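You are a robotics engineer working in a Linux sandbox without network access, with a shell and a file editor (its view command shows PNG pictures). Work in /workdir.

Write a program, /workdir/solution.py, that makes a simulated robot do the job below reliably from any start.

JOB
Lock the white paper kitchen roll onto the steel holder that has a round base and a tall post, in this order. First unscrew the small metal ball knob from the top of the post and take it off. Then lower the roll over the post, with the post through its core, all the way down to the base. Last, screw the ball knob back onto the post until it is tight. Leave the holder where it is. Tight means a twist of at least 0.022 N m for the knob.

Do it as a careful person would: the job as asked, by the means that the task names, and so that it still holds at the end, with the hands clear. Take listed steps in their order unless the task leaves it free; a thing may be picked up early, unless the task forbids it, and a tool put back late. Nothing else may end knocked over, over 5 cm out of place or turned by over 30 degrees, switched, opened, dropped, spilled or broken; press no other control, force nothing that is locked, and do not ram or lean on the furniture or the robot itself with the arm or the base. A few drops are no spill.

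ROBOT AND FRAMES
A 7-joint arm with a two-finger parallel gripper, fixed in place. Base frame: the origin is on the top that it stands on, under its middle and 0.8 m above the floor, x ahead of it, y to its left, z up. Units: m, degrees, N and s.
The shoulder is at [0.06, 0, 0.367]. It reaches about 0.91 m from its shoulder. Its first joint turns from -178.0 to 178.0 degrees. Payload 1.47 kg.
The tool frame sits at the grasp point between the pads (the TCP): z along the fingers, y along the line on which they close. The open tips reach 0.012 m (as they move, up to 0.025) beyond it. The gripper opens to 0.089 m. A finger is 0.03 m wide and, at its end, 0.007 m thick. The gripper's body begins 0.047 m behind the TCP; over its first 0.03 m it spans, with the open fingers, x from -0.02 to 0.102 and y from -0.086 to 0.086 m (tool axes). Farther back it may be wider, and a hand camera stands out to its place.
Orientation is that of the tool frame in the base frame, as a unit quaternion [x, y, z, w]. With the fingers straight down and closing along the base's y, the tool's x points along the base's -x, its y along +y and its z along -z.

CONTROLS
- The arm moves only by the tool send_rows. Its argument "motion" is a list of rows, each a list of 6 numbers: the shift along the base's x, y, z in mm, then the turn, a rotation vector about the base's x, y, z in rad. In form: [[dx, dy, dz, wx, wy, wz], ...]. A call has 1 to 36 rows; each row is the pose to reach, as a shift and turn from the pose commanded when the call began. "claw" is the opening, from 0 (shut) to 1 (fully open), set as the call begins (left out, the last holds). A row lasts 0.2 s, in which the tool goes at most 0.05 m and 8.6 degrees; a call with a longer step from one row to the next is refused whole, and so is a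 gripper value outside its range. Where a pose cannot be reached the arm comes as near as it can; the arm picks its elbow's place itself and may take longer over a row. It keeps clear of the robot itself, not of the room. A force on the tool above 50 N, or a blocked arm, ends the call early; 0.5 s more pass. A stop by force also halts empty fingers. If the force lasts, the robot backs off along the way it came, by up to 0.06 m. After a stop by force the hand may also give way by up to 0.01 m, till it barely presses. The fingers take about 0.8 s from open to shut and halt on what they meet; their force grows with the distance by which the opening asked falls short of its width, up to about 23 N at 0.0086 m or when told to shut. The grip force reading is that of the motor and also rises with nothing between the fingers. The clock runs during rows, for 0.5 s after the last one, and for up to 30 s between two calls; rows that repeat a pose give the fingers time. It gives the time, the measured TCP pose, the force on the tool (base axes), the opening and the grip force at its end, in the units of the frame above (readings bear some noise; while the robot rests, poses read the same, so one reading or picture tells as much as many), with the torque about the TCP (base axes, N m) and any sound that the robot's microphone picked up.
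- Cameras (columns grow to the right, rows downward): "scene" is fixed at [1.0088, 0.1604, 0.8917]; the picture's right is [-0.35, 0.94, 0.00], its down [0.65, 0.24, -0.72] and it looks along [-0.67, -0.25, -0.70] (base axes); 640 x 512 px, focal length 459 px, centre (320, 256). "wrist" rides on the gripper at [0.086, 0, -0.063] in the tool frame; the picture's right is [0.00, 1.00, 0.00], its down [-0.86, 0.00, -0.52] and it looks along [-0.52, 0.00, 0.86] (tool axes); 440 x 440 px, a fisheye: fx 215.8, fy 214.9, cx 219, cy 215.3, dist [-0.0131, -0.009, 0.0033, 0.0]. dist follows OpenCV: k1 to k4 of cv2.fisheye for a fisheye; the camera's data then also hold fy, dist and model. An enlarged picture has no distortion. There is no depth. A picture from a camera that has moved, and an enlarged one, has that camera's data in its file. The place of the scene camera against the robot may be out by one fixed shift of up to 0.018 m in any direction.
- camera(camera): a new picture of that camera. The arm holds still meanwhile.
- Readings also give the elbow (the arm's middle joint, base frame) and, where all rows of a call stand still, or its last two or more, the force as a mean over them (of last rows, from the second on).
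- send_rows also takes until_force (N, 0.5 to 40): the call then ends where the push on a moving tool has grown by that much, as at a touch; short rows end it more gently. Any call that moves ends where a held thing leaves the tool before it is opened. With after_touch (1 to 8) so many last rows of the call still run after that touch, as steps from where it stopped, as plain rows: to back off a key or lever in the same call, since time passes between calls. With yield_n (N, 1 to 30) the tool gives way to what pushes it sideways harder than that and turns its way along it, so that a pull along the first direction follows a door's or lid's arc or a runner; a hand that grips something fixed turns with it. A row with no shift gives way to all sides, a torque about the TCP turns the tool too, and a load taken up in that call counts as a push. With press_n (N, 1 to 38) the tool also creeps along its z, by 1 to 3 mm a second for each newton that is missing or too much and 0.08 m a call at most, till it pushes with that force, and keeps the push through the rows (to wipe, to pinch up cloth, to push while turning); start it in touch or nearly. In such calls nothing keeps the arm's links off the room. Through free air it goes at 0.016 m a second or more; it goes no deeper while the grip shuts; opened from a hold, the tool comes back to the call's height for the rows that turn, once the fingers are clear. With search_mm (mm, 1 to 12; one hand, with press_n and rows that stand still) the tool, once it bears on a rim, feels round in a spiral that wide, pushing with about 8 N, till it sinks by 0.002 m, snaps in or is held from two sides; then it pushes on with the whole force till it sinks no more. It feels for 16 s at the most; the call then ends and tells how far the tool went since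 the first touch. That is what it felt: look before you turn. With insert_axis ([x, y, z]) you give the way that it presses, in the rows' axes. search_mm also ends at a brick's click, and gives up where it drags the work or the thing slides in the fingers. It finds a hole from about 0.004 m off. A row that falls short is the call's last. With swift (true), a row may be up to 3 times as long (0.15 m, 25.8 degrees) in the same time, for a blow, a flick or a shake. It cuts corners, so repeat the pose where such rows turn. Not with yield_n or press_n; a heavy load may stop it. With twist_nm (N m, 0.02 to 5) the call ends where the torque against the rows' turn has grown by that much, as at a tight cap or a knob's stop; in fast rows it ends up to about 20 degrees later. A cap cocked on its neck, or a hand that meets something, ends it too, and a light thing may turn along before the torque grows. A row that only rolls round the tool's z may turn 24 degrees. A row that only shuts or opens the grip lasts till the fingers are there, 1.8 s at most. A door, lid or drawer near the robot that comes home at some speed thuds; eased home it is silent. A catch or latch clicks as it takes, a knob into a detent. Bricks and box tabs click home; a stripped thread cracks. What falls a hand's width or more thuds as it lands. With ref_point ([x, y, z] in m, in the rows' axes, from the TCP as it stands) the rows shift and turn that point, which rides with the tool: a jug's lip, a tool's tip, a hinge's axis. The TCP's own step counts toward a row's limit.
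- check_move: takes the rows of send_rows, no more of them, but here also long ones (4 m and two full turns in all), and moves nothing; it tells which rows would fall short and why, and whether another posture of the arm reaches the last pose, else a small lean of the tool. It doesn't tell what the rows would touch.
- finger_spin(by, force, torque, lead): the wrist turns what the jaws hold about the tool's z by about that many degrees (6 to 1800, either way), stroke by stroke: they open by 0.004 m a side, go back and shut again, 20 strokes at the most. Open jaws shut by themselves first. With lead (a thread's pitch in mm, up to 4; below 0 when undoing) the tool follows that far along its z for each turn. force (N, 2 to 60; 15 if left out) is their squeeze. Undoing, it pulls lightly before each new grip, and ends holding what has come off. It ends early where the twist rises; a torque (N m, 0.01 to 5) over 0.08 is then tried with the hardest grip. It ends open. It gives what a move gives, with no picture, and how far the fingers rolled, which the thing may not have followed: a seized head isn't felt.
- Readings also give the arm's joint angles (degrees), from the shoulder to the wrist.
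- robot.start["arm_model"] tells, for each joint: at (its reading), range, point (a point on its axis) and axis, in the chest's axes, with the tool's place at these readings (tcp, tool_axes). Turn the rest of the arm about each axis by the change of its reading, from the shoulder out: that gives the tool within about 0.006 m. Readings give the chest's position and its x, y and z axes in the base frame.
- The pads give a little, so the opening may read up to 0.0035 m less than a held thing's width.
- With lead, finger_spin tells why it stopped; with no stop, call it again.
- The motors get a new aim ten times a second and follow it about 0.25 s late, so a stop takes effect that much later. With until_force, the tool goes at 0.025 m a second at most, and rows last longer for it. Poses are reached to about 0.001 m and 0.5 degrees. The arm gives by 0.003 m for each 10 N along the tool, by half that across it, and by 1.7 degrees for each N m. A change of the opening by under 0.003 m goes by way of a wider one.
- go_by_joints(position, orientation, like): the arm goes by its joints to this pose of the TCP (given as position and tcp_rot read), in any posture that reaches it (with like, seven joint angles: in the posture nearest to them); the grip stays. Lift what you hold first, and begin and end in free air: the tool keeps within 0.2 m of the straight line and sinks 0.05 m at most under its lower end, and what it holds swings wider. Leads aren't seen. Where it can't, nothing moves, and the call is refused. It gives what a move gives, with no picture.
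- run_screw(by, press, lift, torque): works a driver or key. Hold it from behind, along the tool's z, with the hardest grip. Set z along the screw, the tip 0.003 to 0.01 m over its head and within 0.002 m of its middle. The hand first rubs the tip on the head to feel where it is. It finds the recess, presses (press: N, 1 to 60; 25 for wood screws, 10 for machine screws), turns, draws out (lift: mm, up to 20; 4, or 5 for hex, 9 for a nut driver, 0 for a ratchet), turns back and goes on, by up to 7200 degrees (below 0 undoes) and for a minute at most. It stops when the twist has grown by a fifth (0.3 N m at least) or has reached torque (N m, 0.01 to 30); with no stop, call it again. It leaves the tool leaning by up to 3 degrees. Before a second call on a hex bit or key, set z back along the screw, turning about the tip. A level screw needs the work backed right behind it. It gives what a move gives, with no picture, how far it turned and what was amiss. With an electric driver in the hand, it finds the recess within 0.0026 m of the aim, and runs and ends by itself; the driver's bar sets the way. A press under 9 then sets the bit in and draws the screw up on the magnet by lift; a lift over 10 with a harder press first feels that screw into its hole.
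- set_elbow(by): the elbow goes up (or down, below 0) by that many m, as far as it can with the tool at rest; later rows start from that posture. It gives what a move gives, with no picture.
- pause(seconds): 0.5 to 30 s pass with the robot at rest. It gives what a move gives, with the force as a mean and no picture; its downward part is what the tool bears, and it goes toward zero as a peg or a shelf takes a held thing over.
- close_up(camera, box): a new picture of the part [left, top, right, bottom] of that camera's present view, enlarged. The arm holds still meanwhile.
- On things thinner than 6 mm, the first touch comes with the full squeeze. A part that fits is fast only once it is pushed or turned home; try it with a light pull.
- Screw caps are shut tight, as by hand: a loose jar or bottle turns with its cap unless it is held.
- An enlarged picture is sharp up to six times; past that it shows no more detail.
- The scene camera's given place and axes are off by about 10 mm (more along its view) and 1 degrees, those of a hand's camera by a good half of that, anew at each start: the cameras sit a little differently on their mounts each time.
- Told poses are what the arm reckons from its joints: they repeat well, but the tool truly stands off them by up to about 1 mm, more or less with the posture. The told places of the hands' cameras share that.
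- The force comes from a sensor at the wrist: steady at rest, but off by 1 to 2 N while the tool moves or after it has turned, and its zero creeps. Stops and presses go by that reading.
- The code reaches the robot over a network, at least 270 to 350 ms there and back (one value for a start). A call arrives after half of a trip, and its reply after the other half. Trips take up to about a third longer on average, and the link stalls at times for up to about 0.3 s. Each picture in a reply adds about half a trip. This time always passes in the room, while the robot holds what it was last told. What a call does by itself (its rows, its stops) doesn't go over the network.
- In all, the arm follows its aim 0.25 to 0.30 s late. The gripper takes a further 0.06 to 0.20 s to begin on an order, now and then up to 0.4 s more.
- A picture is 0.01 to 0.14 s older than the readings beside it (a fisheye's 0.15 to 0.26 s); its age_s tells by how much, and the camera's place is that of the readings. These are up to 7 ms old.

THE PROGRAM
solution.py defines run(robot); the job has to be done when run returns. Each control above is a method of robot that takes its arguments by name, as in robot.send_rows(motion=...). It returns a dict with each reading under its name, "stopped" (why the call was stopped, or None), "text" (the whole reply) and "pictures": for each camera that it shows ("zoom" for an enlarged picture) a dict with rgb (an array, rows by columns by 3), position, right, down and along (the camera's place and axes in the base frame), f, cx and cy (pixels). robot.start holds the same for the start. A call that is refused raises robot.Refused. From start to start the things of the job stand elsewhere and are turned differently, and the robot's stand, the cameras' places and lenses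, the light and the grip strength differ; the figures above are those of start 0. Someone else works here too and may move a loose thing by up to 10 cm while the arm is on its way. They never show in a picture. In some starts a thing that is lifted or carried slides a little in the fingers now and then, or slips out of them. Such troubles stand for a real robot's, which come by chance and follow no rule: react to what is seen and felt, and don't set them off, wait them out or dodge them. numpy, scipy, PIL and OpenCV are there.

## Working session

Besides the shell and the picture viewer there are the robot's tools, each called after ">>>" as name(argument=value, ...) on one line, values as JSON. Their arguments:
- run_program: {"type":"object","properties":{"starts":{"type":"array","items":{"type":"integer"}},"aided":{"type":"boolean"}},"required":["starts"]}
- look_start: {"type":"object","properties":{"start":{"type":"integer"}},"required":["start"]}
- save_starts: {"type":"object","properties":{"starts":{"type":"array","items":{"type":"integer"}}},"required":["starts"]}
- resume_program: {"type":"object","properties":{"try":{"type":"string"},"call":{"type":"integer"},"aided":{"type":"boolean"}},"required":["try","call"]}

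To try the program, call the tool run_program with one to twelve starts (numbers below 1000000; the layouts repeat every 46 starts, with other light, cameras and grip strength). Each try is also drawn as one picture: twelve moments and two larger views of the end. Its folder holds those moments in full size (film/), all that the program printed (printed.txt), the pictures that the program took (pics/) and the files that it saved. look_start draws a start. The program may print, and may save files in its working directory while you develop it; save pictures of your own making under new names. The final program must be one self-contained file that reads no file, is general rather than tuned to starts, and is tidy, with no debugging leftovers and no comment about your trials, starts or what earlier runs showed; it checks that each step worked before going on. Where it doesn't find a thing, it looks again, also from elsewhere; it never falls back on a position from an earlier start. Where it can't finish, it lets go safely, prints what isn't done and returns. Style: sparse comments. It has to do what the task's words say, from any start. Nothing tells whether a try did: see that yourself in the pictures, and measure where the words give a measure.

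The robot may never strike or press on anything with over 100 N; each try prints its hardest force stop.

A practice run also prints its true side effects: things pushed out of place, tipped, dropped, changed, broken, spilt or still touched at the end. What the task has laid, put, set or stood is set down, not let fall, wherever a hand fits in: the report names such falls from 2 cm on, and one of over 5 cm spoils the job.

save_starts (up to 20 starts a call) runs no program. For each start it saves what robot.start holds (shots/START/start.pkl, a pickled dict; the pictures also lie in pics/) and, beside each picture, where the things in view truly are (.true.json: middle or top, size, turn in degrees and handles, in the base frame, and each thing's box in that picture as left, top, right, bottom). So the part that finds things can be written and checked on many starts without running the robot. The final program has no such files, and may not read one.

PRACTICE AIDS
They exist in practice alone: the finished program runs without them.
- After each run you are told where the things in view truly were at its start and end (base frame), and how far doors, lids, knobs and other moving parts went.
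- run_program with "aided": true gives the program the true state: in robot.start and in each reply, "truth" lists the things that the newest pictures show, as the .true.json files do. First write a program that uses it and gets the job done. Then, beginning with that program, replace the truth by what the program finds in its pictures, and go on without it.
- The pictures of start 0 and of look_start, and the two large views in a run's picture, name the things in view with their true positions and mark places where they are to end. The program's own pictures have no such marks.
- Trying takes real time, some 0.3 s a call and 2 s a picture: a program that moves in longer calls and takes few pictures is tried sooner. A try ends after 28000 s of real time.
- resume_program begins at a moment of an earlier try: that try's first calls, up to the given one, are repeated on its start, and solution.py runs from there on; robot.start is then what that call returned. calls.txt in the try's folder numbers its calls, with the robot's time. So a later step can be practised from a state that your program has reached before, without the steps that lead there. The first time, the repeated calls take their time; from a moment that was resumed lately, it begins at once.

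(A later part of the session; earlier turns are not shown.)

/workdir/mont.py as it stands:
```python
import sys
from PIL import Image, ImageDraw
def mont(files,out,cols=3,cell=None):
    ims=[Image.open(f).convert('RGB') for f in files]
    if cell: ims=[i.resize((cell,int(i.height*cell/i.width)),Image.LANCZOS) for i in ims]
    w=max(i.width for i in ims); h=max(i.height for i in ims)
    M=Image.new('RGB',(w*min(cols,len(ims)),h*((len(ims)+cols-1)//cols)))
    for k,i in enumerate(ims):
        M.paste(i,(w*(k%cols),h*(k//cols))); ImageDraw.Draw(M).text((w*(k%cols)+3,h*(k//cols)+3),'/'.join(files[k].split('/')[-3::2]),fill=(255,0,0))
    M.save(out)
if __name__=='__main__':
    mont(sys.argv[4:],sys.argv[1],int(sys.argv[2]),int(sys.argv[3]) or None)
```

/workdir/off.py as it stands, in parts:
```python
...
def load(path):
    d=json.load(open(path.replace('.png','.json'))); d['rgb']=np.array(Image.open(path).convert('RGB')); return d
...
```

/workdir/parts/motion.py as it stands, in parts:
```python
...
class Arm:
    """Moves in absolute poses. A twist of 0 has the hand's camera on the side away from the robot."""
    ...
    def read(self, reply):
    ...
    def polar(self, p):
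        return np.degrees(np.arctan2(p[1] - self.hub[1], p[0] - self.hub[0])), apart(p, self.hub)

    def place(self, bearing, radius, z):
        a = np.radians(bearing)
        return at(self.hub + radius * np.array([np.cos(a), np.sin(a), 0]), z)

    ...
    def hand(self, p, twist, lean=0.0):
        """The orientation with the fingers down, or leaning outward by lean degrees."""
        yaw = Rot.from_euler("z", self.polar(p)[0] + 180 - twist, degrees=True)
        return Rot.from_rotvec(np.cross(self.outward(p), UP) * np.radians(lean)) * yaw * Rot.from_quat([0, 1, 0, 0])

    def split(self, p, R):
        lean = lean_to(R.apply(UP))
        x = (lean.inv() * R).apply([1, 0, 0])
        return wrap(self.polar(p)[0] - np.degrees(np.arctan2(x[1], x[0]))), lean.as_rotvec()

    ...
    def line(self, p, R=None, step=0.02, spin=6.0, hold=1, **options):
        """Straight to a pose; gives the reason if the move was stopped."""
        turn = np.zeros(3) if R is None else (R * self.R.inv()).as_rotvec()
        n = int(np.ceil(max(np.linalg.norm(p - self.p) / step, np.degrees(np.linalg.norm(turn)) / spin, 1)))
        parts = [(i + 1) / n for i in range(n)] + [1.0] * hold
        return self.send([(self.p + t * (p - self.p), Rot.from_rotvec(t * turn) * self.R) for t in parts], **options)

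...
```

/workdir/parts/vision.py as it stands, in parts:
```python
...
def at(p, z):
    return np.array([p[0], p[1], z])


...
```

View /workdir/pics/a.png

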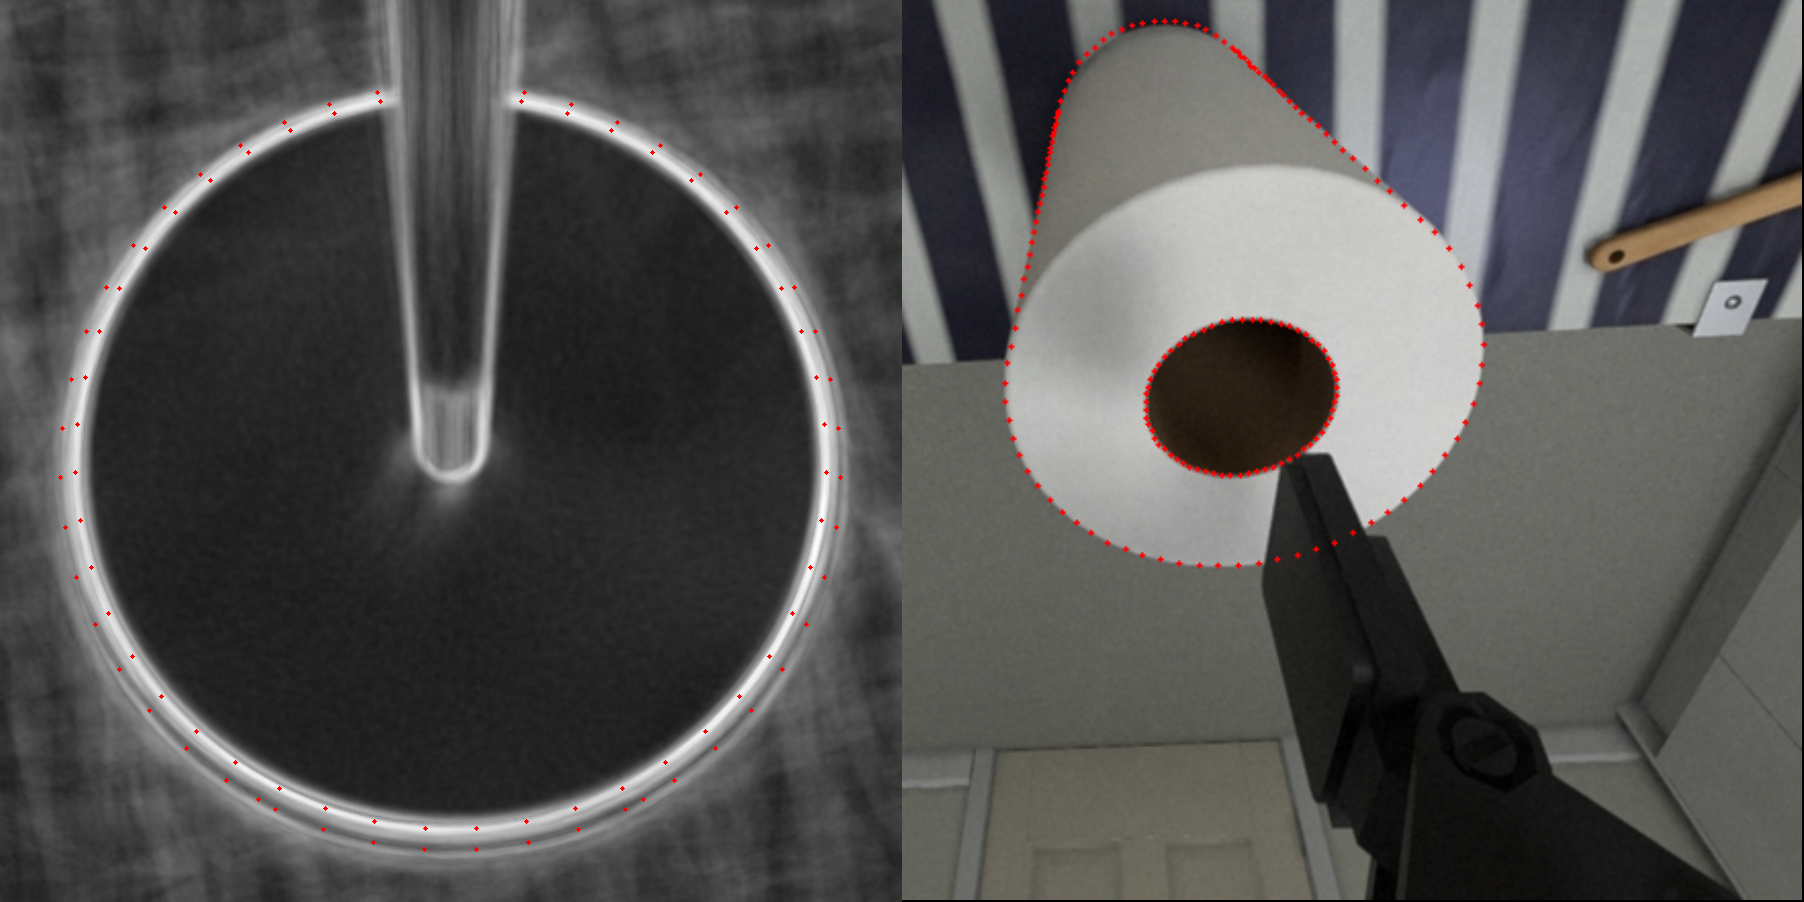

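```bash
cd /workdir; python3 - <<'E'
import pickle,glob,numpy as np
for i in sorted(int(p.split('/')[1]) for p in glob.glob('shots/*/start.pkl')):
    s=pickle.load(open(f'shots/{i}/start.pkl','rb')); p=s['position']
    print(i,round(np.degrees(np.arctan2(p[1],p[0]-.06))),s['joint angles'],s['elbow'],s['arm_model']['point'][1],s['chest position'])
E
cut -c1-200 runs/011_start26/printed.txt | head -12; cut -c1-170 runs/011_start6/printed.txt;  cut -c1-170 runs/011_start15/printed.txt; ls runs/011_start26 runs/011_start26/film
```

```text
0 -54 [-61.6, -24.2, 5.3, 106.2, 2.2, 97.9, 123.5] [0.0299, 0.0661, 0.6561] [0.06, 0.0, 0.0] [0.0001, -0.0001, 0.3671]
1 -47 [-20.8, -6.4, -23.1, 84.6, -2.6, 101.3, 135.7] [0.0672, -0.025, 0.6639] [0.06, 0.0, 0.0] [-0.0001, 0.0, 0.3673]
2 -15 [-76.7, -51.1, 30.0, 118.3, 24.0, 107.2, 130.7] [0.04, 0.2, 0.5871] [0.06, 0.0, 0.0] [0.0, 0.0, 0.367]
3 38 [32.0, -4.9, 5.7, 80.0, 0.5, 104.9, -142.2] [0.08, 0.0189, 0.6632] [0.06, 0.0, 0.0] [-0.0001, 0.0001, 0.3673]
4 -17 [-78.8, -46.8, 28.9, 109.8, 22.3, 111.6, 130.5] [0.0501, 0.184, 0.6012] [0.06, 0.0, 0.0] [-0.0001, 0.0001, 0.367]
5 -28 [-48.1, -12.6, 16.1, 86.8, 3.7, 105.3, 148.6] [0.061, 0.021, 0.664] [0.06, 0.0, 0.0] [-0.0001, -0.0001, 0.367]
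6 -90 [-91.5, -7.1, 1.7, 90.9, 0.2, 96.2, 90.3] [0.0611, -0.0159, 0.6639] [0.06, 0.0, 0.0] [0.0001, -0.0001, 0.3672]
7 -39 [-32.4, -6.6, -5.4, 79.6, -0.6, 107.0, 142.2] [0.073, -0.0137, 0.6639] [0.06, 0.0, 0.0] [0.0, -0.0001, 0.3669]
8 -24 [-55.0, -11.3, 27.2, 99.9, 5.1, 90.0, 151.9] [0.073, 0.0229, 0.6639] [0.06, 0.0, 0.0] [0.0001, -0.0, 0.3669]
9 -14 [-96.6, -51.0, 42.3, 108.1, 33.9, 110.5, 126.5] [0.118, 0.198, 0.5821] [0.06, 0.0, 0.0] [0.0, -0.0001, 0.3671]
10 36 [35.5, -8.4, 0.3, 97.9, 0.1, 90.5, -144.1] [0.0671, 0.005, 0.6651] [0.06, 0.0, 0.0] [-0.0001, -0.0, 0.367]
11 -11 [-101.7, -47.1, 43.1, 94.4, 34.8, 118.6, 129.3] [0.1329, 0.1769, 0.595] [0.06, 0.0, 0.0] [-0.0001, 0.0, 0.367]
12 -32 [-45.1, -8.5, 11.0, 81.3, 1.7, 107.1, 146.2] [0.0721, 0.0018, 0.6639] [0.06, 0.0, 0.0] [-0.0, 0.0001, 0.367]
13 34 [45.2, -11.4, -9.4, 100.2, -1.9, 91.0, -144.1] [0.0611, -0.0111, 0.664] [0.06, 0.0, 0.0] [0.0, 0.0, 0.3669]
14 -43 [-40.8, -10.5, -2.4, 98.9, -0.2, 91.6, 136.9] [0.0569, -0.0, 0.6651] [0.06, 0.0, 0.0] [-0.0001, -0.0001, 0.3669]
15 17 [97.5, -34.4, -51.3, 96.7, -27.3, 104.8, -135.9] [0.1191, -0.1322, 0.627] [0.06, 0.0, 0.0] [0.0001, -0.0001, 0.367]
16 -24 [-23.2, -0.5, -0.9, 81.8, 0.0, 98.7, 155.8] [0.1061, -0.0202, 0.6601] [0.06, 0.0, 0.0] [-0.0001, -0.0002, 0.367]
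17 -50 [-33.7, -18.8, -12.6, 107.4, -4.1, 90.9, 134.4] [0.015, 0.016, 0.661] [0.06, 0.0, 0.0] [-0.0002, -0.0001, 0.367]
18 -51 [-57.6, -23.4, 4.3, 101.1, 1.8, 102.3, 126.8] [0.0271, 0.06, 0.657] [0.06, 0.0, 0.0] [-0.0, -0.0002, 0.3671]
19 -18 [-40.3, -25.7, 15.0, 104.2, 6.6, 100.6, 154.6] [0.0069, 0.0631, 0.6532] [0.06, 0.0, 0.0] [-0.0001, 0.0001, 0.3669]
21 -70 [-70.7, -3.0, 0.5, 85.4, 0.0, 97.6, 109.8] [0.073, -0.035, 0.6621] [0.06, 0.0, 0.0] [-0.0002, -0.0001, 0.367]
22 24 [10.5, 2.0, 13.8, 81.0, -0.4, 97.1, -155.7] [0.118, 0.023, 0.658] [0.06, 0.0, 0.0] [0.0, -0.0001, 0.367]
23 24 [60.7, -42.1, -20.1, 118.9, -13.7, 101.2, -137.2] [-0.0019, -0.148, 0.617] [0.06, 0.0, 0.0] [-0.0, 0.0, 0.367]
24 20 [77.1, -40.5, -35.4, 116.5, -22.3, 97.7, -134.4] [0.0548, -0.1609, 0.6181] [0.06, 0.0, 0.0] [-0.0, -0.0002, 0.3671]
25 -105 [-107.0, -7.0, 1.8, 97.0, 0.2, 89.9, 74.8] [0.0571, -0.016, 0.664] [0.06, 0.0, 0.0] [0.0001, 0.0001, 0.3671]
26 137 [23.8, -28.9, 90.8, 85.5, 28.9, 93.6, -63.3] [-0.0909, -0.0093, 0.623] [0.06, 0.0, 0.0] [0.0, -0.0002, 0.367]
27 -50 [-51.5, -5.6, 1.6, 91.7, 0.2, 93.9, 130.2] [0.076, -0.0171, 0.6643] [0.06, 0.0, 0.0] [0.0001, 0.0, 0.367]
28 -26 [-49.7, -9.8, 20.6, 90.0, 3.5, 99.1, 151.1] [0.073, 0.0129, 0.6641] [0.06, 0.0, 0.0] [0.0001, -0.0001, 0.3672]
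29 1 [84.3, -42.8, -47.9, 101.5, -31.9, 107.3, -145.3] [0.0809, -0.176, 0.6061] [0.06, 0.0, 0.0] [-0.0, 0.0001, 0.3668]
30 50 [41.7, -28.8, 5.4, 113.8, 2.6, 95.0, -133.3] [-0.014, -0.0601, 0.649] [0.06, 0.0, 0.0] [0.0, -0.0, 0.3671]
31 40 [48.8, -27.8, -6.2, 116.0, -2.9, 91.6, -136.7] [0.0051, -0.0721, 0.6509] [0.06, 0.0, 0.0] [0.0001, -0.0, 0.3669]
32 -5 [-100.5, -52.8, 42.5, 98.0, 38.4, 119.8, 130.0] [0.133, 0.2001, 0.5751] [0.06, 0.0, 0.0] [0.0, 0.0002, 0.3671]
33 11 [72.6, -46.3, -28.6, 108.7, -22.0, 112.2, -136.7] [0.03, -0.1791, 0.6029] [0.06, 0.0, 0.0] [-0.0002, -0.0, 0.3671]
34 58 [50.5, -3.1, 6.7, 79.5, 0.3, 103.6, -122.6] [0.0781, 0.032, 0.6619] [0.06, 0.0, 0.0] [0.0001, 0.0002, 0.367]
35 30 [68.2, -14.5, -30.7, 91.1, -7.5, 101.4, -143.2] [0.0739, -0.0369, 0.6619] [0.06, 0.0, 0.0] [-0.0001, -0.0002, 0.367]
start t 0.0 [-0.3101  0.3435  0.4657] J [23.8, -28.9, 90.8, 85.5, 28.9, 93.6, -63.3] F [0. 0. 0.] op 0.0888 None None [(' roll', [0.059, 0.284, 0.113], 0), ('stand', [0.009, 0.622, 0.138], 0)]
high t None [-0.1541  0.5344  0.4386] J [-34.6, -78.1, 48.6, 65.3, 96.4, 132.4, -51.3] F [-0.6  0.  -0.8] op 0.0888 None None [(' roll', [0.059, 0.284, 0.113], 0), ('stand', [0.009, 0.622, 0.138], 0)]
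cal t None [-0.1535  0.5344  0.4376] J [-34.4, -78.3, 48.7, 65.7, 96.3, 132.3, -50.6] F [-0.6  0.2 -0.6] op 0.0888 None None [(' roll', [0.059, 0.284, 0.113], 0), ('stand', [0.009, 0.622, 0.138], 0)]
cal t None [-0.1534  0.5344  0.4376] J [-34.4, -78.3, 48.7, 65.7, 96.3, 132.3, -50.6] F [-0.5  0.1 -0.6] op 0.0888 None None [(' roll', [0.059, 0.284, 0.113], 0), ('stand', [0.009, 0.622, 0.138], 0)]
cal t None [-0.1535  0.5344  0.4376] J [-34.4, -78.3, 48.7, 65.7, 96.3, 132.3, -50.6] F [-0.6  0.  -0.5] op 0.0888 None None [(' roll', [0.059, 0.284, 0.113], 0), ('stand', [0.009, 0.622, 0.138], 0)]
roll high t None [0.0463 0.2811 0.3587] J [-38.3, -115.2, 26.5, 133.3, 59.3, 151.8, -168.7] F [-0.2  0.2 -0.3] op 0.066 None None [(' roll', [0.059, 0.284, 0.113], 0), ('stand', [0.009, 0.622, 0.138],
lean 0.0 g [0.05911963 0.25000021 0.229     ]
roll hover t None [0.0477 0.2804 0.3568] J [-38.2, -115.5, 26.8, 133.5, 59.3, 151.6, -168.8] F [-0.1  0.   0.1] op 0.066 None None [(' roll', [0.059, 0.284, 0.113], 0), ('stand', [0.009, 0.622, 0.138]
down t 20.6 [0.0476 0.2804 0.3569] J [-38.3, -115.5, 26.8, 133.5, 59.3, 151.6, -168.8] F [0.  0.1 0. ] op 0.066 None None [(' roll', [0.059, 0.284, 0.113], 0), ('stand', [0.009, 0.622, 0.138], 0)]
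shut t 23.5 [0.0476 0.2804 0.3568] J [-38.2, -115.5, 26.8, 133.5, 59.3, 151.6, -168.8] F [ 0.08  0.03 -0.08] op 0.0 None None [(' roll', [0.059, 0.284, 0.113], 0), ('stand', [0.009, 0.622, 0.138], 0)]
lift t 25.5 [0.0474 0.2801 0.3769] J [-38.0, -111.3, 26.2, 130.6, 57.0, 150.5, -169.2] F [0.  0.5 0. ] op 0.0 None None [(' roll', [0.059, 0.284, 0.113], 0), ('stand', [0.009, 0.622, 0.138], 0)]
lifted t None [0.0491 0.2754 0.3594] J [-39.2, -115.5, 25.8, 133.6, 57.8, 152.1, -171.7] F [-0.1  0.   0.3] op 0.0 None None [(' roll', [0.059, 0.284, 0.113], 0), ('stand', [0.009, 0.622, 0.138], 0)]
start t 0.0 [ 0.0633 -0.424   0.5318] J [-91.5, -7.1, 1.7, 90.9, 0.2, 96.2, 90.3] F [0. 0. 0.] op 0.0889 None None [(' roll', [0.47, -0.444, 0.113], 0), ('stand', [0.149,
high t None [ 0.1488 -0.1799  0.4199] J [-45.4, -57.3, -10.0, 143.3, -8.4, 93.7, 12.5] F [ 1.9 -3.   2.2] op 0.0889 None None [(' roll', [0.47, -0.444, 0.113], 0), ('stan
cal t None [ 0.149  -0.1801  0.3302] J [-50.6, -60.3, -9.6, 159.4, -8.4, 80.8, 99.6] F [ 0.8 -0.6  0.9] op 0.0889 None None [(' roll', [0.47, -0.444, 0.113], 0), ('stand'
cal t None [ 0.149  -0.1801  0.3303] J [-24.1, -68.1, -27.2, 158.0, -24.9, 87.9, 29.7] F [ 1.7 -2.6  2.5] op 0.0889 None None [(' roll', [0.47, -0.444, 0.113], 0), ('stan
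cal t None [ 0.149  -0.18    0.3297] J [1.2, -83.6, -37.9, 155.5, -38.5, 102.5, -40.1] F [ 1.8 -3.2  2.6] op 0.0889 None None [(' roll', [0.47, -0.444, 0.113], 0), ('stan
roll high t None [ 0.443  -0.4143  0.3486] J [77.5, -50.0, -94.0, 87.0, -49.9, 89.2, -60.5] F [ 1.9 -2.7  2.7] op 0.0661 None None [(' roll', [0.47, -0.444, 0.113], 0), (
lean 0.0 g [ 0.44693404 -0.41902078  0.229     ]
roll hover t None [ 0.4466 -0.4193  0.2793] J [77.0, -54.2, -98.3, 93.1, -54.3, 81.4, -57.9] F [ 1.8 -2.9  2.3] op 0.0661 None None [(' roll', [0.47, -0.444, 0.113], 0), 
down t 35.7 [ 0.4472 -0.4187  0.2292] J [77.1, -58.2, -101.1, 96.6, -58.8, 77.0, -55.7] F [-0.1  0.   0. ] op 0.0661 None None [(' roll', [0.47, -0.444, 0.113], 0), ('sta
shut t 38.9 [ 0.447  -0.4195  0.2296] J [77.2, -58.2, -101.1, 96.3, -58.7, 77.2, -55.8] F [-0.11 -0.18  0.84] op 0.0315 None None [(' roll', [0.469, -0.443, 0.113], 0), (
lift t 40.8 [ 0.4473 -0.4191  0.2493] J [77.2, -56.9, -99.7, 95.1, -57.1, 79.2, -56.5] F [ 0.4  0.2 -1.9] op 0.0315 None None [(' roll', [0.469, -0.442, 0.132], 0), ('sta
lifted t None [ 0.4469 -0.4186  0.2598] J [76.9, -56.0, -98.8, 94.9, -56.6, 79.9, -56.6] F [ 0.2 -0.1 -2. ] op 0.0315 None None [(' roll', [0.469, -0.443, 0.143], 1), ('s
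up t None [ 0.4466 -0.4193  0.5304] J [107.6, -44.3, -102.3, 36.7, -51.4, 118.7, -73.7] F [ 0.2  0.  -0.2] op 0.0 stopped in row 11: the held thing left the tool; the com
over t None [ 0.1619 -0.2065  0.53  ] J [-21.2, -47.8, -19.5, 117.6, -15.4, 107.9, 114.3] F [-1.2  2.1 -2.1] op 0.0 None None [(' roll', [0.471, -0.443, 0.113], 0), ('sta
scene t None [ 0.1619 -0.2065  0.53  ] J [-21.2, -47.8, -19.5, 117.6, -15.4, 107.9, 114.3] F [-1.2  2.1 -2.1] op 0.0 None None [(' roll', [0.471, -0.443, 0.113], 0), ('st
start t 0.0 [0.4229 0.1134 0.5343] J [97.5, -34.4, -51.3, 96.7, -27.3, 104.8, -135.9] F [0. 0. 0.] op 0.0888 None None [(' roll', [0.729, 0.01, 0.113], 0), ('stand', [0.2
high t None [ 0.2273 -0.0115  0.4202] J [18.5, -65.4, -10.5, 145.6, -9.5, 98.9, 16.6] F [ 0.9  2.  -0.3] op 0.0888 None None [(' roll', [0.729, 0.01, 0.113], 0), ('stand'
cal t None [ 0.2267 -0.013   0.3302] J [-13.7, -69.8, 5.9, 162.6, 5.8, 87.0, 82.2] F [ 0.5  1.2 -0.4] op 0.0888 None None [(' roll', [0.729, 0.01, 0.113], 0), ('stand', [
cal t None [ 0.2271 -0.0116  0.3297] J [15.1, -71.0, -12.5, 162.4, -11.8, 88.3, 15.7] F [ 0.9  2.1 -0.4] op 0.0888 None None [(' roll', [0.729, 0.01, 0.113], 0), ('stand'
cal t None [ 0.2271 -0.0118  0.3302] J [44.5, -81.4, -28.0, 160.4, -28.1, 98.6, -50.6] F [ 0.3  1.6 -0.6] op 0.0888 None None [(' roll', [0.729, 0.01, 0.113], 0), ('stand
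roll high t None [0.6892 0.0093 0.3482] J [146.0, -47.6, -116.8, 66.1, -41.2, 88.4, -70.1] F [0.4 1.5 0.2] op 0.0659 None None [(' roll', [0.729, 0.01, 0.113], 0), ('stan
lean 0.0 g [0.69500388 0.00948668 0.229     ]
roll hover t None [0.6947 0.0089 0.2794] J [144.5, -50.6, -119.5, 73.3, -43.1, 79.6, -68.4] F [0.5 1.2 0. ] op 0.0659 None None [(' roll', [0.729, 0.01, 0.113], 0), ('sta
down t 38.4 [0.6952 0.0098 0.2288] J [143.6, -53.7, -120.7, 77.8, -46.5, 73.9, -66.6] F [-0.3  0.2 -0.4] op 0.0659 None None [(' roll', [0.729, 0.01, 0.113], 0), ('stand'
shut t 40.9 [0.6951 0.0094 0.2292] J [143.7, -53.6, -120.7, 77.7, -46.5, 74.0, -66.6] F [ 0.01 -0.14  0.05] op 0.0314 None None [(' roll', [0.728, 0.01, 0.113], 0), ('sta
lift t 42.8 [0.6953 0.0097 0.2491] J [143.8, -52.6, -119.7, 76.2, -45.7, 76.4, -67.2] F [-0.1  0.3 -1.8] op 0.0311 None None [(' roll', [0.727, 0.01, 0.132], 0), ('stand'
lifted t None [0.6945 0.0097 0.2598] J [143.3, -52.1, -118.9, 75.6, -44.8, 77.3, -67.2] F [-0.4  0.4 -2.4] op 0.0311 None None [(' roll', [0.727, 0.012, 0.143], 1), ('sta
up t None [0.6406 0.0081 0.526 ] J [168.9, -45.8, -121.7, 21.8, -44.9, 120.6, -80.3] F [-0.1  0.2 -2. ] op 0.0311 None None [(' roll', [0.673, 0.01, 0.408], 0), ('stand',
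over t None [ 0.2571 -0.0139  0.5305] J [30.2, -51.5, -14.1, 120.4, -11.6, 109.6, 111.1] F [ 0.  -0.1 -2. ] op 0.0292 None None [(' roll', [0.225, -0.01, 0.404], 0), ('st
scene t None [ 0.2571 -0.0139  0.5305] J [30.2, -51.5, -14.1, 120.4, -11.6, 109.6, 111.1] F [ 0.  -0.1 -2. ] op 0.0292 None None [(' roll', [0.225, -0.01, 0.404], 0), ('s
runs/011_start26:
calls.txt
film
film.png
pics
printed.txt
solution.py

runs/011_start26/film:
00_0s.png
01_6s.png
02_6s.png
03_11s.png
04_11s.png
05_17s.png
06_17s.png
07_23s.png
08_23s.png
09_29s.png
10_29s.png
11_33s.png
```

```bash
cd /workdir; python3 mont.py pics/a.png 3 600 shots/26/pics/000_scene.png shots/26/pics/000_wrist.png $(ls runs/011_start26/film/* | sed -n '1p;4p') shots/35/pics/000_scene.png shots/34/pics/000_scene.png
```

```text
(no output)
```

View /workdir/pics/a.png

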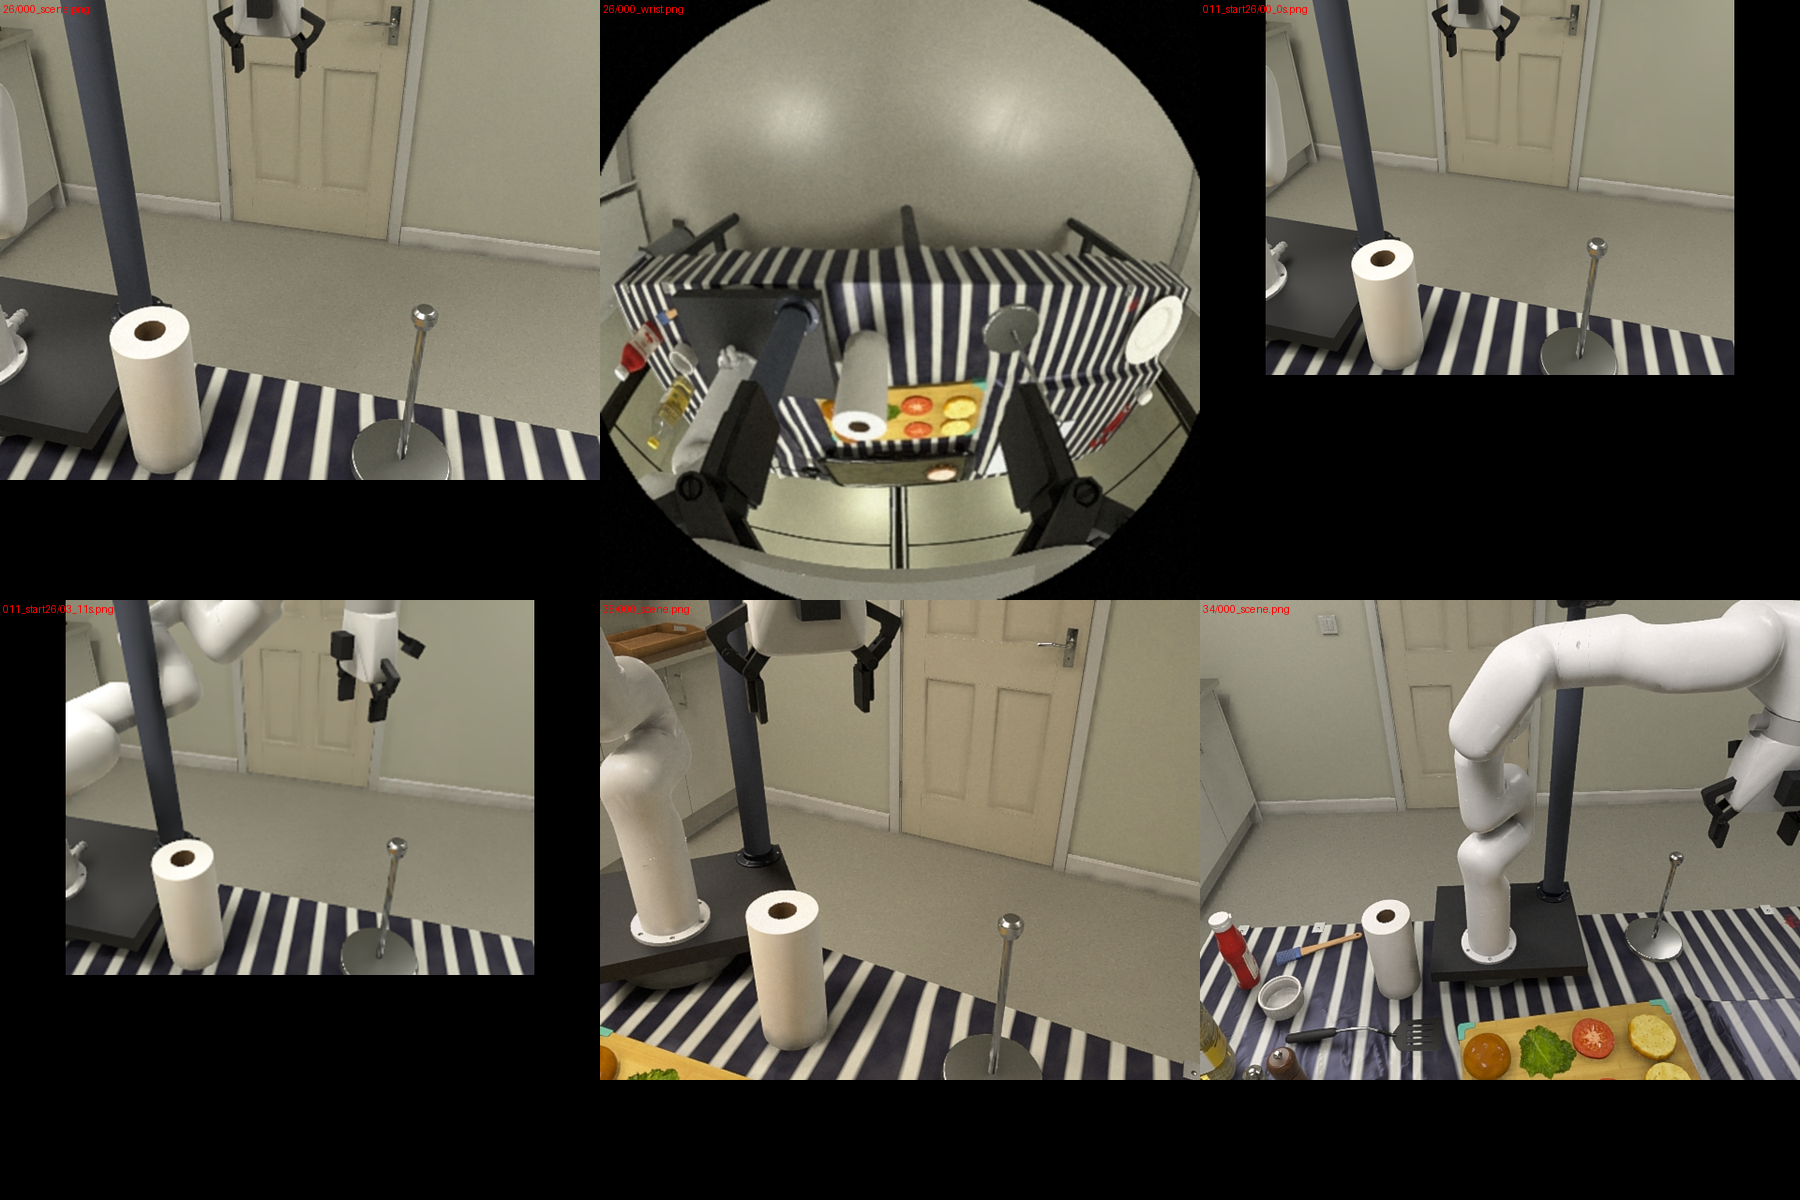

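```bash
cd /workdir; grep -h -o "stopped[^|]*" runs/*/printed.txt | sed 's/[0-9.-]\+/N/g' | cut -c1-260 | sort | uniq -c | sort -rn | head -12; tail -5 runs/011_start26/printed.txt | cut -c1-400
cat > solution.py <<'E'
import sys; sys.path.insert(0,'/workdir')
JAWS=0.089
exec(open('/workdir/parts/vision.py').read()+open('/workdir/parts/motion.py').read())
def run(robot):
    arm=Arm(robot); log=open('log.txt','w')
    def say(tag): 
        print(tag,arm.reply['t'],np.round(arm.p,3),arm.reply['joint angles'],arm.reply['stopped']); print(tag,arm.reply['text'],file=log)
    def joints(p,tw,tag):
        try:
            arm.read(robot.go_by_joints(position=[float(x) for x in p],orientation=[float(x) for x in arm.hand(p,tw).as_quat()],like=[arm.polar(p)[0],0,0,100,0,100,tw])); say(tag); return True
        except robot.Refused as e: print(tag,'REF',str(e)[:150]); print(e,file=log); return False
    T={t['name']:np.array(t['centre']) for t in robot.start['truth']}
    H=T['kitchen roll stand']; C=T['kitchen roll']
    if not joints(at(H,0.42),0,'H'):
        b=arm.polar(arm.p)[0]
        for r in (0.3,0.2,0.15):
            for db in (0,30,-30):
                if joints(arm.place(b+db,r,0.5),0,f'tuck{db},{r}'): break
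        for b2 in (130,90,50): joints(arm.place(b2,0.15,0.5),0,f'swing{b2}')
        if not joints(at(H,0.42),0,'H'): return
    arm.line(at(H,0.33)); say('down')
    for d in (90,-180):
        arm.line(arm.p,Rot.from_euler('z',d*0.99,degrees=True)*arm.R,spin=18); say('roll')
    joints(at(H,0.33),0,'tw0')
    arm.line(at(H,0.42))
    b,r=arm.polar(C)
    joints(arm.place(b,min(r,0.6),0.42),-90,'C')
    print(robot.check_move(motion=[[400,400,0,0,0,0]]),file=log)
    arm.line(arm.place(b,0.8,0.42),step=0.04); say('far')
E
```

```text
     10 stopped in row N: the force on the tool changed by as much as was asked; the commanded pose now lies on the row's line, as far along as the tool got 
     10 stopped in row N: the force on the tool changed by as much as was asked; the commanded pose now lies on the row's line, as far along as the tool got
      3 stopped', 'text', 't', 'position', 'tcp_rot', 'contact_force', 'ft_torque', 'opening', 'gripper_force', 'joint angles', 'elbow', "joints allow a turn about the tool's z of", 'chest position', 'chest axes', 'truth', 'pictures'] []
      3 stopped in row N: the held thing left the tool; the commanded pose is now the measured one None [(' roll', [N, N, N], N), ('stand', [N, N, N], N)]
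      1 stopped: the twist at the wrist rose to the torque asked for 
      1 stopped: it has come off its thread and is still held 
           ~~~~~~~~~~~~^^
Refused: row 1 steps farther than a row can; nothing moved
```

>>> run_program(starts=[26,15,14], aided=true)

```text
start 26: the program ran to its end; ended at 36 s after 20 calls; force stops 0; side effects: none; picture: runs/012_start26/film.png
truly, at the start (base frame, m): kitchen roll stand middle [0.009, 0.622, 0.138], turned -110.0 degrees; kitchen roll middle [0.059, 0.284, 0.113], turned -161.0 degrees
truly, at the end (base frame, m): kitchen roll stand middle [0.009, 0.622, 0.138], turned -110.0 degrees; kitchen roll middle [0.059, 0.284, 0.113], turned -161.0 degrees; knob middle [0.009, 0.622, 0.275], turned -110.0 degrees
H REF it found no way there; nothing moved
tuck0,0.3 REF it found no way there; nothing moved
tuck30,0.3 4.4 [-0.232  0.067  0.5  ] [161.4, -32.3, 3.8, 117.7, 1.9, 94.5, -2.4] None
tuck0,0.2 REF it found no way there; nothing moved
tuck30,0.2 6.2 [-0.135  0.044  0.5  ] [156.9, -50.9, 4.8, 127.5, 3.8, 103.1, -6.4] None
tuck0,0.15 REF it found no way there; nothing moved
tuck30,0.15 7.7 [-0.086  0.034  0.5  ] [152.4, -60.0, 5.1, 130.3, 4.7, 109.3, -10.6] None
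swing130 REF it found no way there; nothing moved
swing90 11.9 [0.06 0.15 0.5 ] [87.3, -59.1, 0.9, 130.1, 0.9, 109.0, -2.1] None
swing50 13.7 [0.157 0.115 0.5  ] [51.4, -59.5, -0.7, 130.4, -0.4, 108.8, 1.0] None
H 16.5 [0.009 0.622 0.419] [94.2, 34.0, 0.9, 54.6, -0.6, 91.2, 0.2] None
down 18.6 [0.009 0.622 0.33 ] [93.4, 31.2, 1.8, 73.7, -1.0, 75.0, 0.5] None
roll 20.6 [0.009 0.622 0.33 ] [84.1, 31.9, 15.2, 73.8, -8.2, 75.2, -84.6] None
roll 24.6 [0.01  0.622 0.33 ] [102.7, 32.2, -11.8, 72.6, 6.6, 76.3, 85.6] None
tw0 27.2 [0.009 0.622 0.33 ] [91.4, 31.4, 4.8, 73.5, -2.6, 75.2, 1.2] None
C 32.1 [0.059 0.284 0.419] [94.1, -38.8, -2.8, 135.3, -1.7, 83.3, -88.3] None
far 35.5 [0.058 0.652 0.42 ] [90.9, 51.6, -3.4, 24.2, 2.7, 104.1, -90.9] None

start 15: the program ran to its end; ended at 22 s after 10 calls; force stops 0; side effects: none; picture: runs/012_start15/film.png
truly, at the start (base frame, m): kitchen roll stand middle [0.227, -0.012, 0.138], turned -123.0 degrees; kitchen roll middle [0.729, 0.01, 0.113], turned 81.0 degrees; knob middle [0.227, -0.012, 0.275], turned -123.0 degrees
truly, at the end (base frame, m): kitchen roll stand middle [0.227, -0.012, 0.138], turned -123.0 degrees; kitchen roll middle [0.729, 0.01, 0.113], turned 81.0 degrees
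H 3.6 [ 0.227 -0.012  0.42 ] [-3.6, -63.2, -0.3, 145.8, -0.2, 97.5, 0.3] None
down 5.8 [ 0.227 -0.012  0.329] [-3.6, -69.1, -0.5, 162.7, -0.4, 86.4, 0.2] None
roll 7.9 [ 0.227 -0.012  0.33 ] [25.1, -73.3, -18.5, 161.7, -17.7, 90.9, -65.8] None
roll 11.9 [ 0.227 -0.012  0.33 ] [-20.1, -70.6, 10.5, 162.5, 10.0, 87.8, 75.9] None
tw0 14.6 [ 0.227 -0.012  0.33 ] [-4.1, -69.1, -0.3, 162.6, 0.0, 86.5, 0.0] None
C 19.6 [0.66  0.009 0.42 ] [-1.2, 27.0, 3.2, 65.6, -1.6, 87.6, -89.2] None
far 21.4 [0.712 0.01  0.42 ] [0.3, 54.4, 3.0, 19.1, -2.6, 106.3, -89.4] None

start 14: the program ran to its end; ended at 23 s after 10 calls; force stops 0; side effects: none; picture: runs/012_start14/film.png
truly, at the start (base frame, m): kitchen roll stand middle [0.001, -0.29, 0.138], turned 114.0 degrees; kitchen roll middle [0.083, 0.348, 0.113], turned 66.0 degrees; knob middle [0.001, -0.29, 0.275], turned 114.0 degrees
truly, at the end (base frame, m): kitchen roll stand middle [0.001, -0.29, 0.138], turned 114.0 degrees; kitchen roll middle [0.083, 0.348, 0.113], turned 66.0 degrees; tomato ketchup bottle flip lid middle [0.0, 0.745, 0.2], turned to -0.0 degrees (shut 0.0, open 150.0); tomato ketchup bottle middle [0.0, 0.745, 0.098], turned 30.0 degrees; pastry brush middle [0.08, 0.595, 0.006], turned 110.0 degrees; ramekin middle [-0.08, 0.635, 0.023], turned 90.0 degrees
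truly, parts that move: tomato ketchup bottle flip lid turns from 0 (shut) to 150 (open) degrees: -0 at the start, -0 to -0 on the way, -0 at the end
H 3.6 [ 0.001 -0.29   0.42 ] [-100.1, -36.1, -1.0, 133.6, -0.5, 82.4, 0.7] None
down 5.7 [ 0.001 -0.29   0.33 ] [-98.9, -35.4, -2.3, 147.9, -1.4, 67.4, 1.4] None
roll 7.8 [ 0.001 -0.29   0.33 ] [-89.7, -35.9, -10.2, 147.8, -6.3, 67.7, -83.5] None
roll 11.7 [ 0.    -0.29   0.331] [-129.7, -39.0, 24.0, 147.3, 15.4, 69.7, 73.9] None
tw0 REF it found no way there; nothing moved
C 19.7 [0.083 0.348 0.42 ] [83.8, -25.5, 1.9, 126.2, 0.8, 79.2, -90.7] None
far 22.9 [0.103 0.65  0.419] [85.7, 52.2, 2.4, 23.3, -2.0, 104.6, -89.4] None
```

```bash
cd /workdir; tail -32 runs/012_start14/log.txt | cut -c1-500; grep -h "spin\|fingers rolled" runs/00[4789]*/printed.txt | cut -c1-420 | head -20
```

```text
gripper_force: 0.1
joint angles: [-129.7, -39.0, 24.0, 147.3, 15.4, 69.7, 73.9]
elbow: [0.171, 0.1001, 0.6248]
joints allow a turn about the tool's z of: [130.0, -170.0]
chest position: [-0.0001, -0.0001, 0.3669]
chest axes: [[1.0, 0.0, 0.0], [0.0, 1.0, 0.0], [0.0, 0.0, 1.0]]
it found no way there; nothing moved
C t: 19.7
position: [0.0831, 0.348, 0.4199]
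tcp_rot: [0.034, 0.999, 0.001, 0.0]
contact_force: [-0.4, 0.3, -0.4]
ft_torque: [-0.05, -0.05, 0.01]
opening: 0.0888
gripper_force: 0.1
joint angles: [83.8, -25.5, 1.9, 126.2, 0.8, 79.2, -90.7]
elbow: [0.0499, -0.078, 0.6538]
chest position: [-0.0001, -0.0001, 0.3669]
chest axes: [[1.0, 0.0, 0.0], [0.0, 1.0, 0.0], [0.0, 0.0, 1.0]]
{'stopped': None, 'text': 'would fall short: row 1 (row 1: the arm is stretched; short by 0.217 m and 0.0 degrees; no clear posture reaches the last pose from here)', 'would fall short': 'row 1 (row 1: the arm is stretched; short by 0.217 m and 0.0 degrees; no clear posture reaches the last pose from here)', 'truth': [{'name': 'kitchen roll stand', 'centre': [0.001, -0.29, 0.138], 'size': [0.148, 0.148, 0.275], 'yaw': 114.0, 'tilt': 0, 'foot_top_z': [0.0, 0.275]}, {'name': 'kitchen roll', 'centr
far t: 22.9
position: [0.1028, 0.6502, 0.4189]
tcp_rot: [0.034, 0.999, -0.001, 0.0]
contact_force: [0.1, -0.1, -0.1]
ft_torque: [0.01, 0.03, 0.0]
opening: 0.0888
gripper_force: 0.1
joint angles: [85.7, 52.2, 2.4, 23.3, -2.0, 104.6, -89.4]
elbow: [0.078, 0.2631, 0.505]
out of reach, approached as far as the arm can: row 9 (row 9: the arm is stretched; short by 0.035 m and 0.0 degrees)
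joints allow a turn about the tool's z of: [270.0, -90.0]
chest position: [-0.0001, -0.0001, 0.3669]
chest axes: [[1.0, 0.0, 0.0], [0.0, 1.0, 0.0], [0.0, 0.0, 1.0]]
t: 150.9 | position: [0.4447, 0.0491, 0.282] | tcp_rot: [0.171, 0.985, 0.004, 0.0] | contact_force: [0.1, 0.1, -0.1] | mean force: [0.15, 0.05, -0.12] | ft_torque: [-0.03, 0.01, 0.0] | opening: 0.0468 | gripper_force: 0.0 | joint angles: [18.7, -12.9, -11.2, 138.1, -2.4, 54.3, -151.2] | fingers rolled: -930.0 | strokes: 6 | STOP None
t: 182.2 | position: [0.4451, 0.0492, 0.2877] | tcp_rot: [0.081, 0.997, 0.0, -0.002] | contact_force: [0.4, 0.0, -0.4] | ft_torque: [0.0, 0.06, -0.01] | opening: 0.0308 | gripper_force: 26.6 | joint angles: [19.8, -13.1, -12.0, 137.2, -3.2, 55.8, -160.8] | fingers rolled: -370.0 | strokes: 3 | stopped: it has come off its thread and is still held | STOP it has come off its thread and is still held
t: 302.4 | position: [0.4449, 0.0498, 0.307] | tcp_rot: [-0.422, 0.907, 0.002, 0.0] | contact_force: [-0.3, -0.2, 0.1] | mean force: [-0.32, -0.2, 0.25] | ft_torque: [0.04, -0.05, 0.01] | opening: 0.0464 | gripper_force: 0.0 | joint angles: [-6.8, -14.6, 13.3, 135.2, 4.1, 59.1, 134.0] | fingers rolled: 400.0 | strokes: 3 | STOP None
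t: 367.9 | position: [0.4448, 0.0497, 0.2791] | tcp_rot: [-0.256, 0.967, 0.002, 0.0] | contact_force: [-0.3, -0.3, 0.2] | mean force: [-0.36, -0.37, 0.12] | ft_torque: [0.05, -0.05, 0.0] | opening: 0.0456 | gripper_force: 0.1 | joint angles: [-11.5, -12.8, 18.1, 138.2, 5.1, 54.2, 153.6] | fingers rolled: 920.0 | strokes: 6 | STOP None
t: 430.4 | position: [0.4449, 0.0496, 0.2749] | tcp_rot: [-0.254, 0.967, -0.002, 0.009] | contact_force: [-0.5, -0.2, -0.2] | mean force: [-0.45, -0.14, -0.2] | ft_torque: [0.06, -0.09, -0.01] | opening: 0.0456 | gripper_force: 0.1 | joint angles: [-11.8, -13.3, 18.6, 139.5, 5.3, 52.3, 153.8] | fingers rolled: 900.0 | strokes: 6 | STOP None
t: 455.8 | position: [0.445, 0.0504, 0.2742] | tcp_rot: [-0.698, 0.716, -0.002, 0.004] | contact_force: [-0.4, 0.1, -0.7] | mean force: [-0.47, -0.18, -0.31] | ft_torque: [0.0, -0.07, 0.01] | opening: 0.046 | gripper_force: 0.1 | joint angles: [-5.6, -12.4, 12.6, 139.0, 3.4, 52.6, 96.2] | fingers rolled: 133.0 | strokes: 3 | stopped: the twist at the wrist rose to the torque asked for | STOP the twist at the wrist ro
```

```bash
cd /workdir; python3 mont.py pics/a.png 4 440 runs/004_start8/pics/02[49]_zoom.png runs/005_start8/pics/036_zoom.png runs/005_start8/pics/053*.png runs/008_start8/pics/07[12]*.png runs/008_start8/pics/08[04]*.png; ls runs/008_start8/pics runs/005_start8/pics | tr '\n' ' '
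```

```text
runs/005_start8/pics: 035_wrist.json 035_wrist.png 036_zoom.json 036_zoom.png 040_wrist.json 040_wrist.png 041_zoom.json 041_zoom.png 045_scene.json 045_scene.png 046_zoom.json 046_zoom.png 048_wrist.json 048_wrist.png 049_zoom.json 049_zoom.png 052_wrist.json 052_wrist.png 053_zoom.json 053_zoom.png  runs/008_start8/pics: 067_scene.json 067_scene.png 068_zoom.json 068_zoom.png 071_wrist.json 071_wrist.png 072_zoom.json 072_zoom.png 079_wrist.json 079_wrist.png 080_zoom.json 080_zoom.png 083_wrist.json 083_wrist.png 084_zoom.json 084_zoom.png 
```

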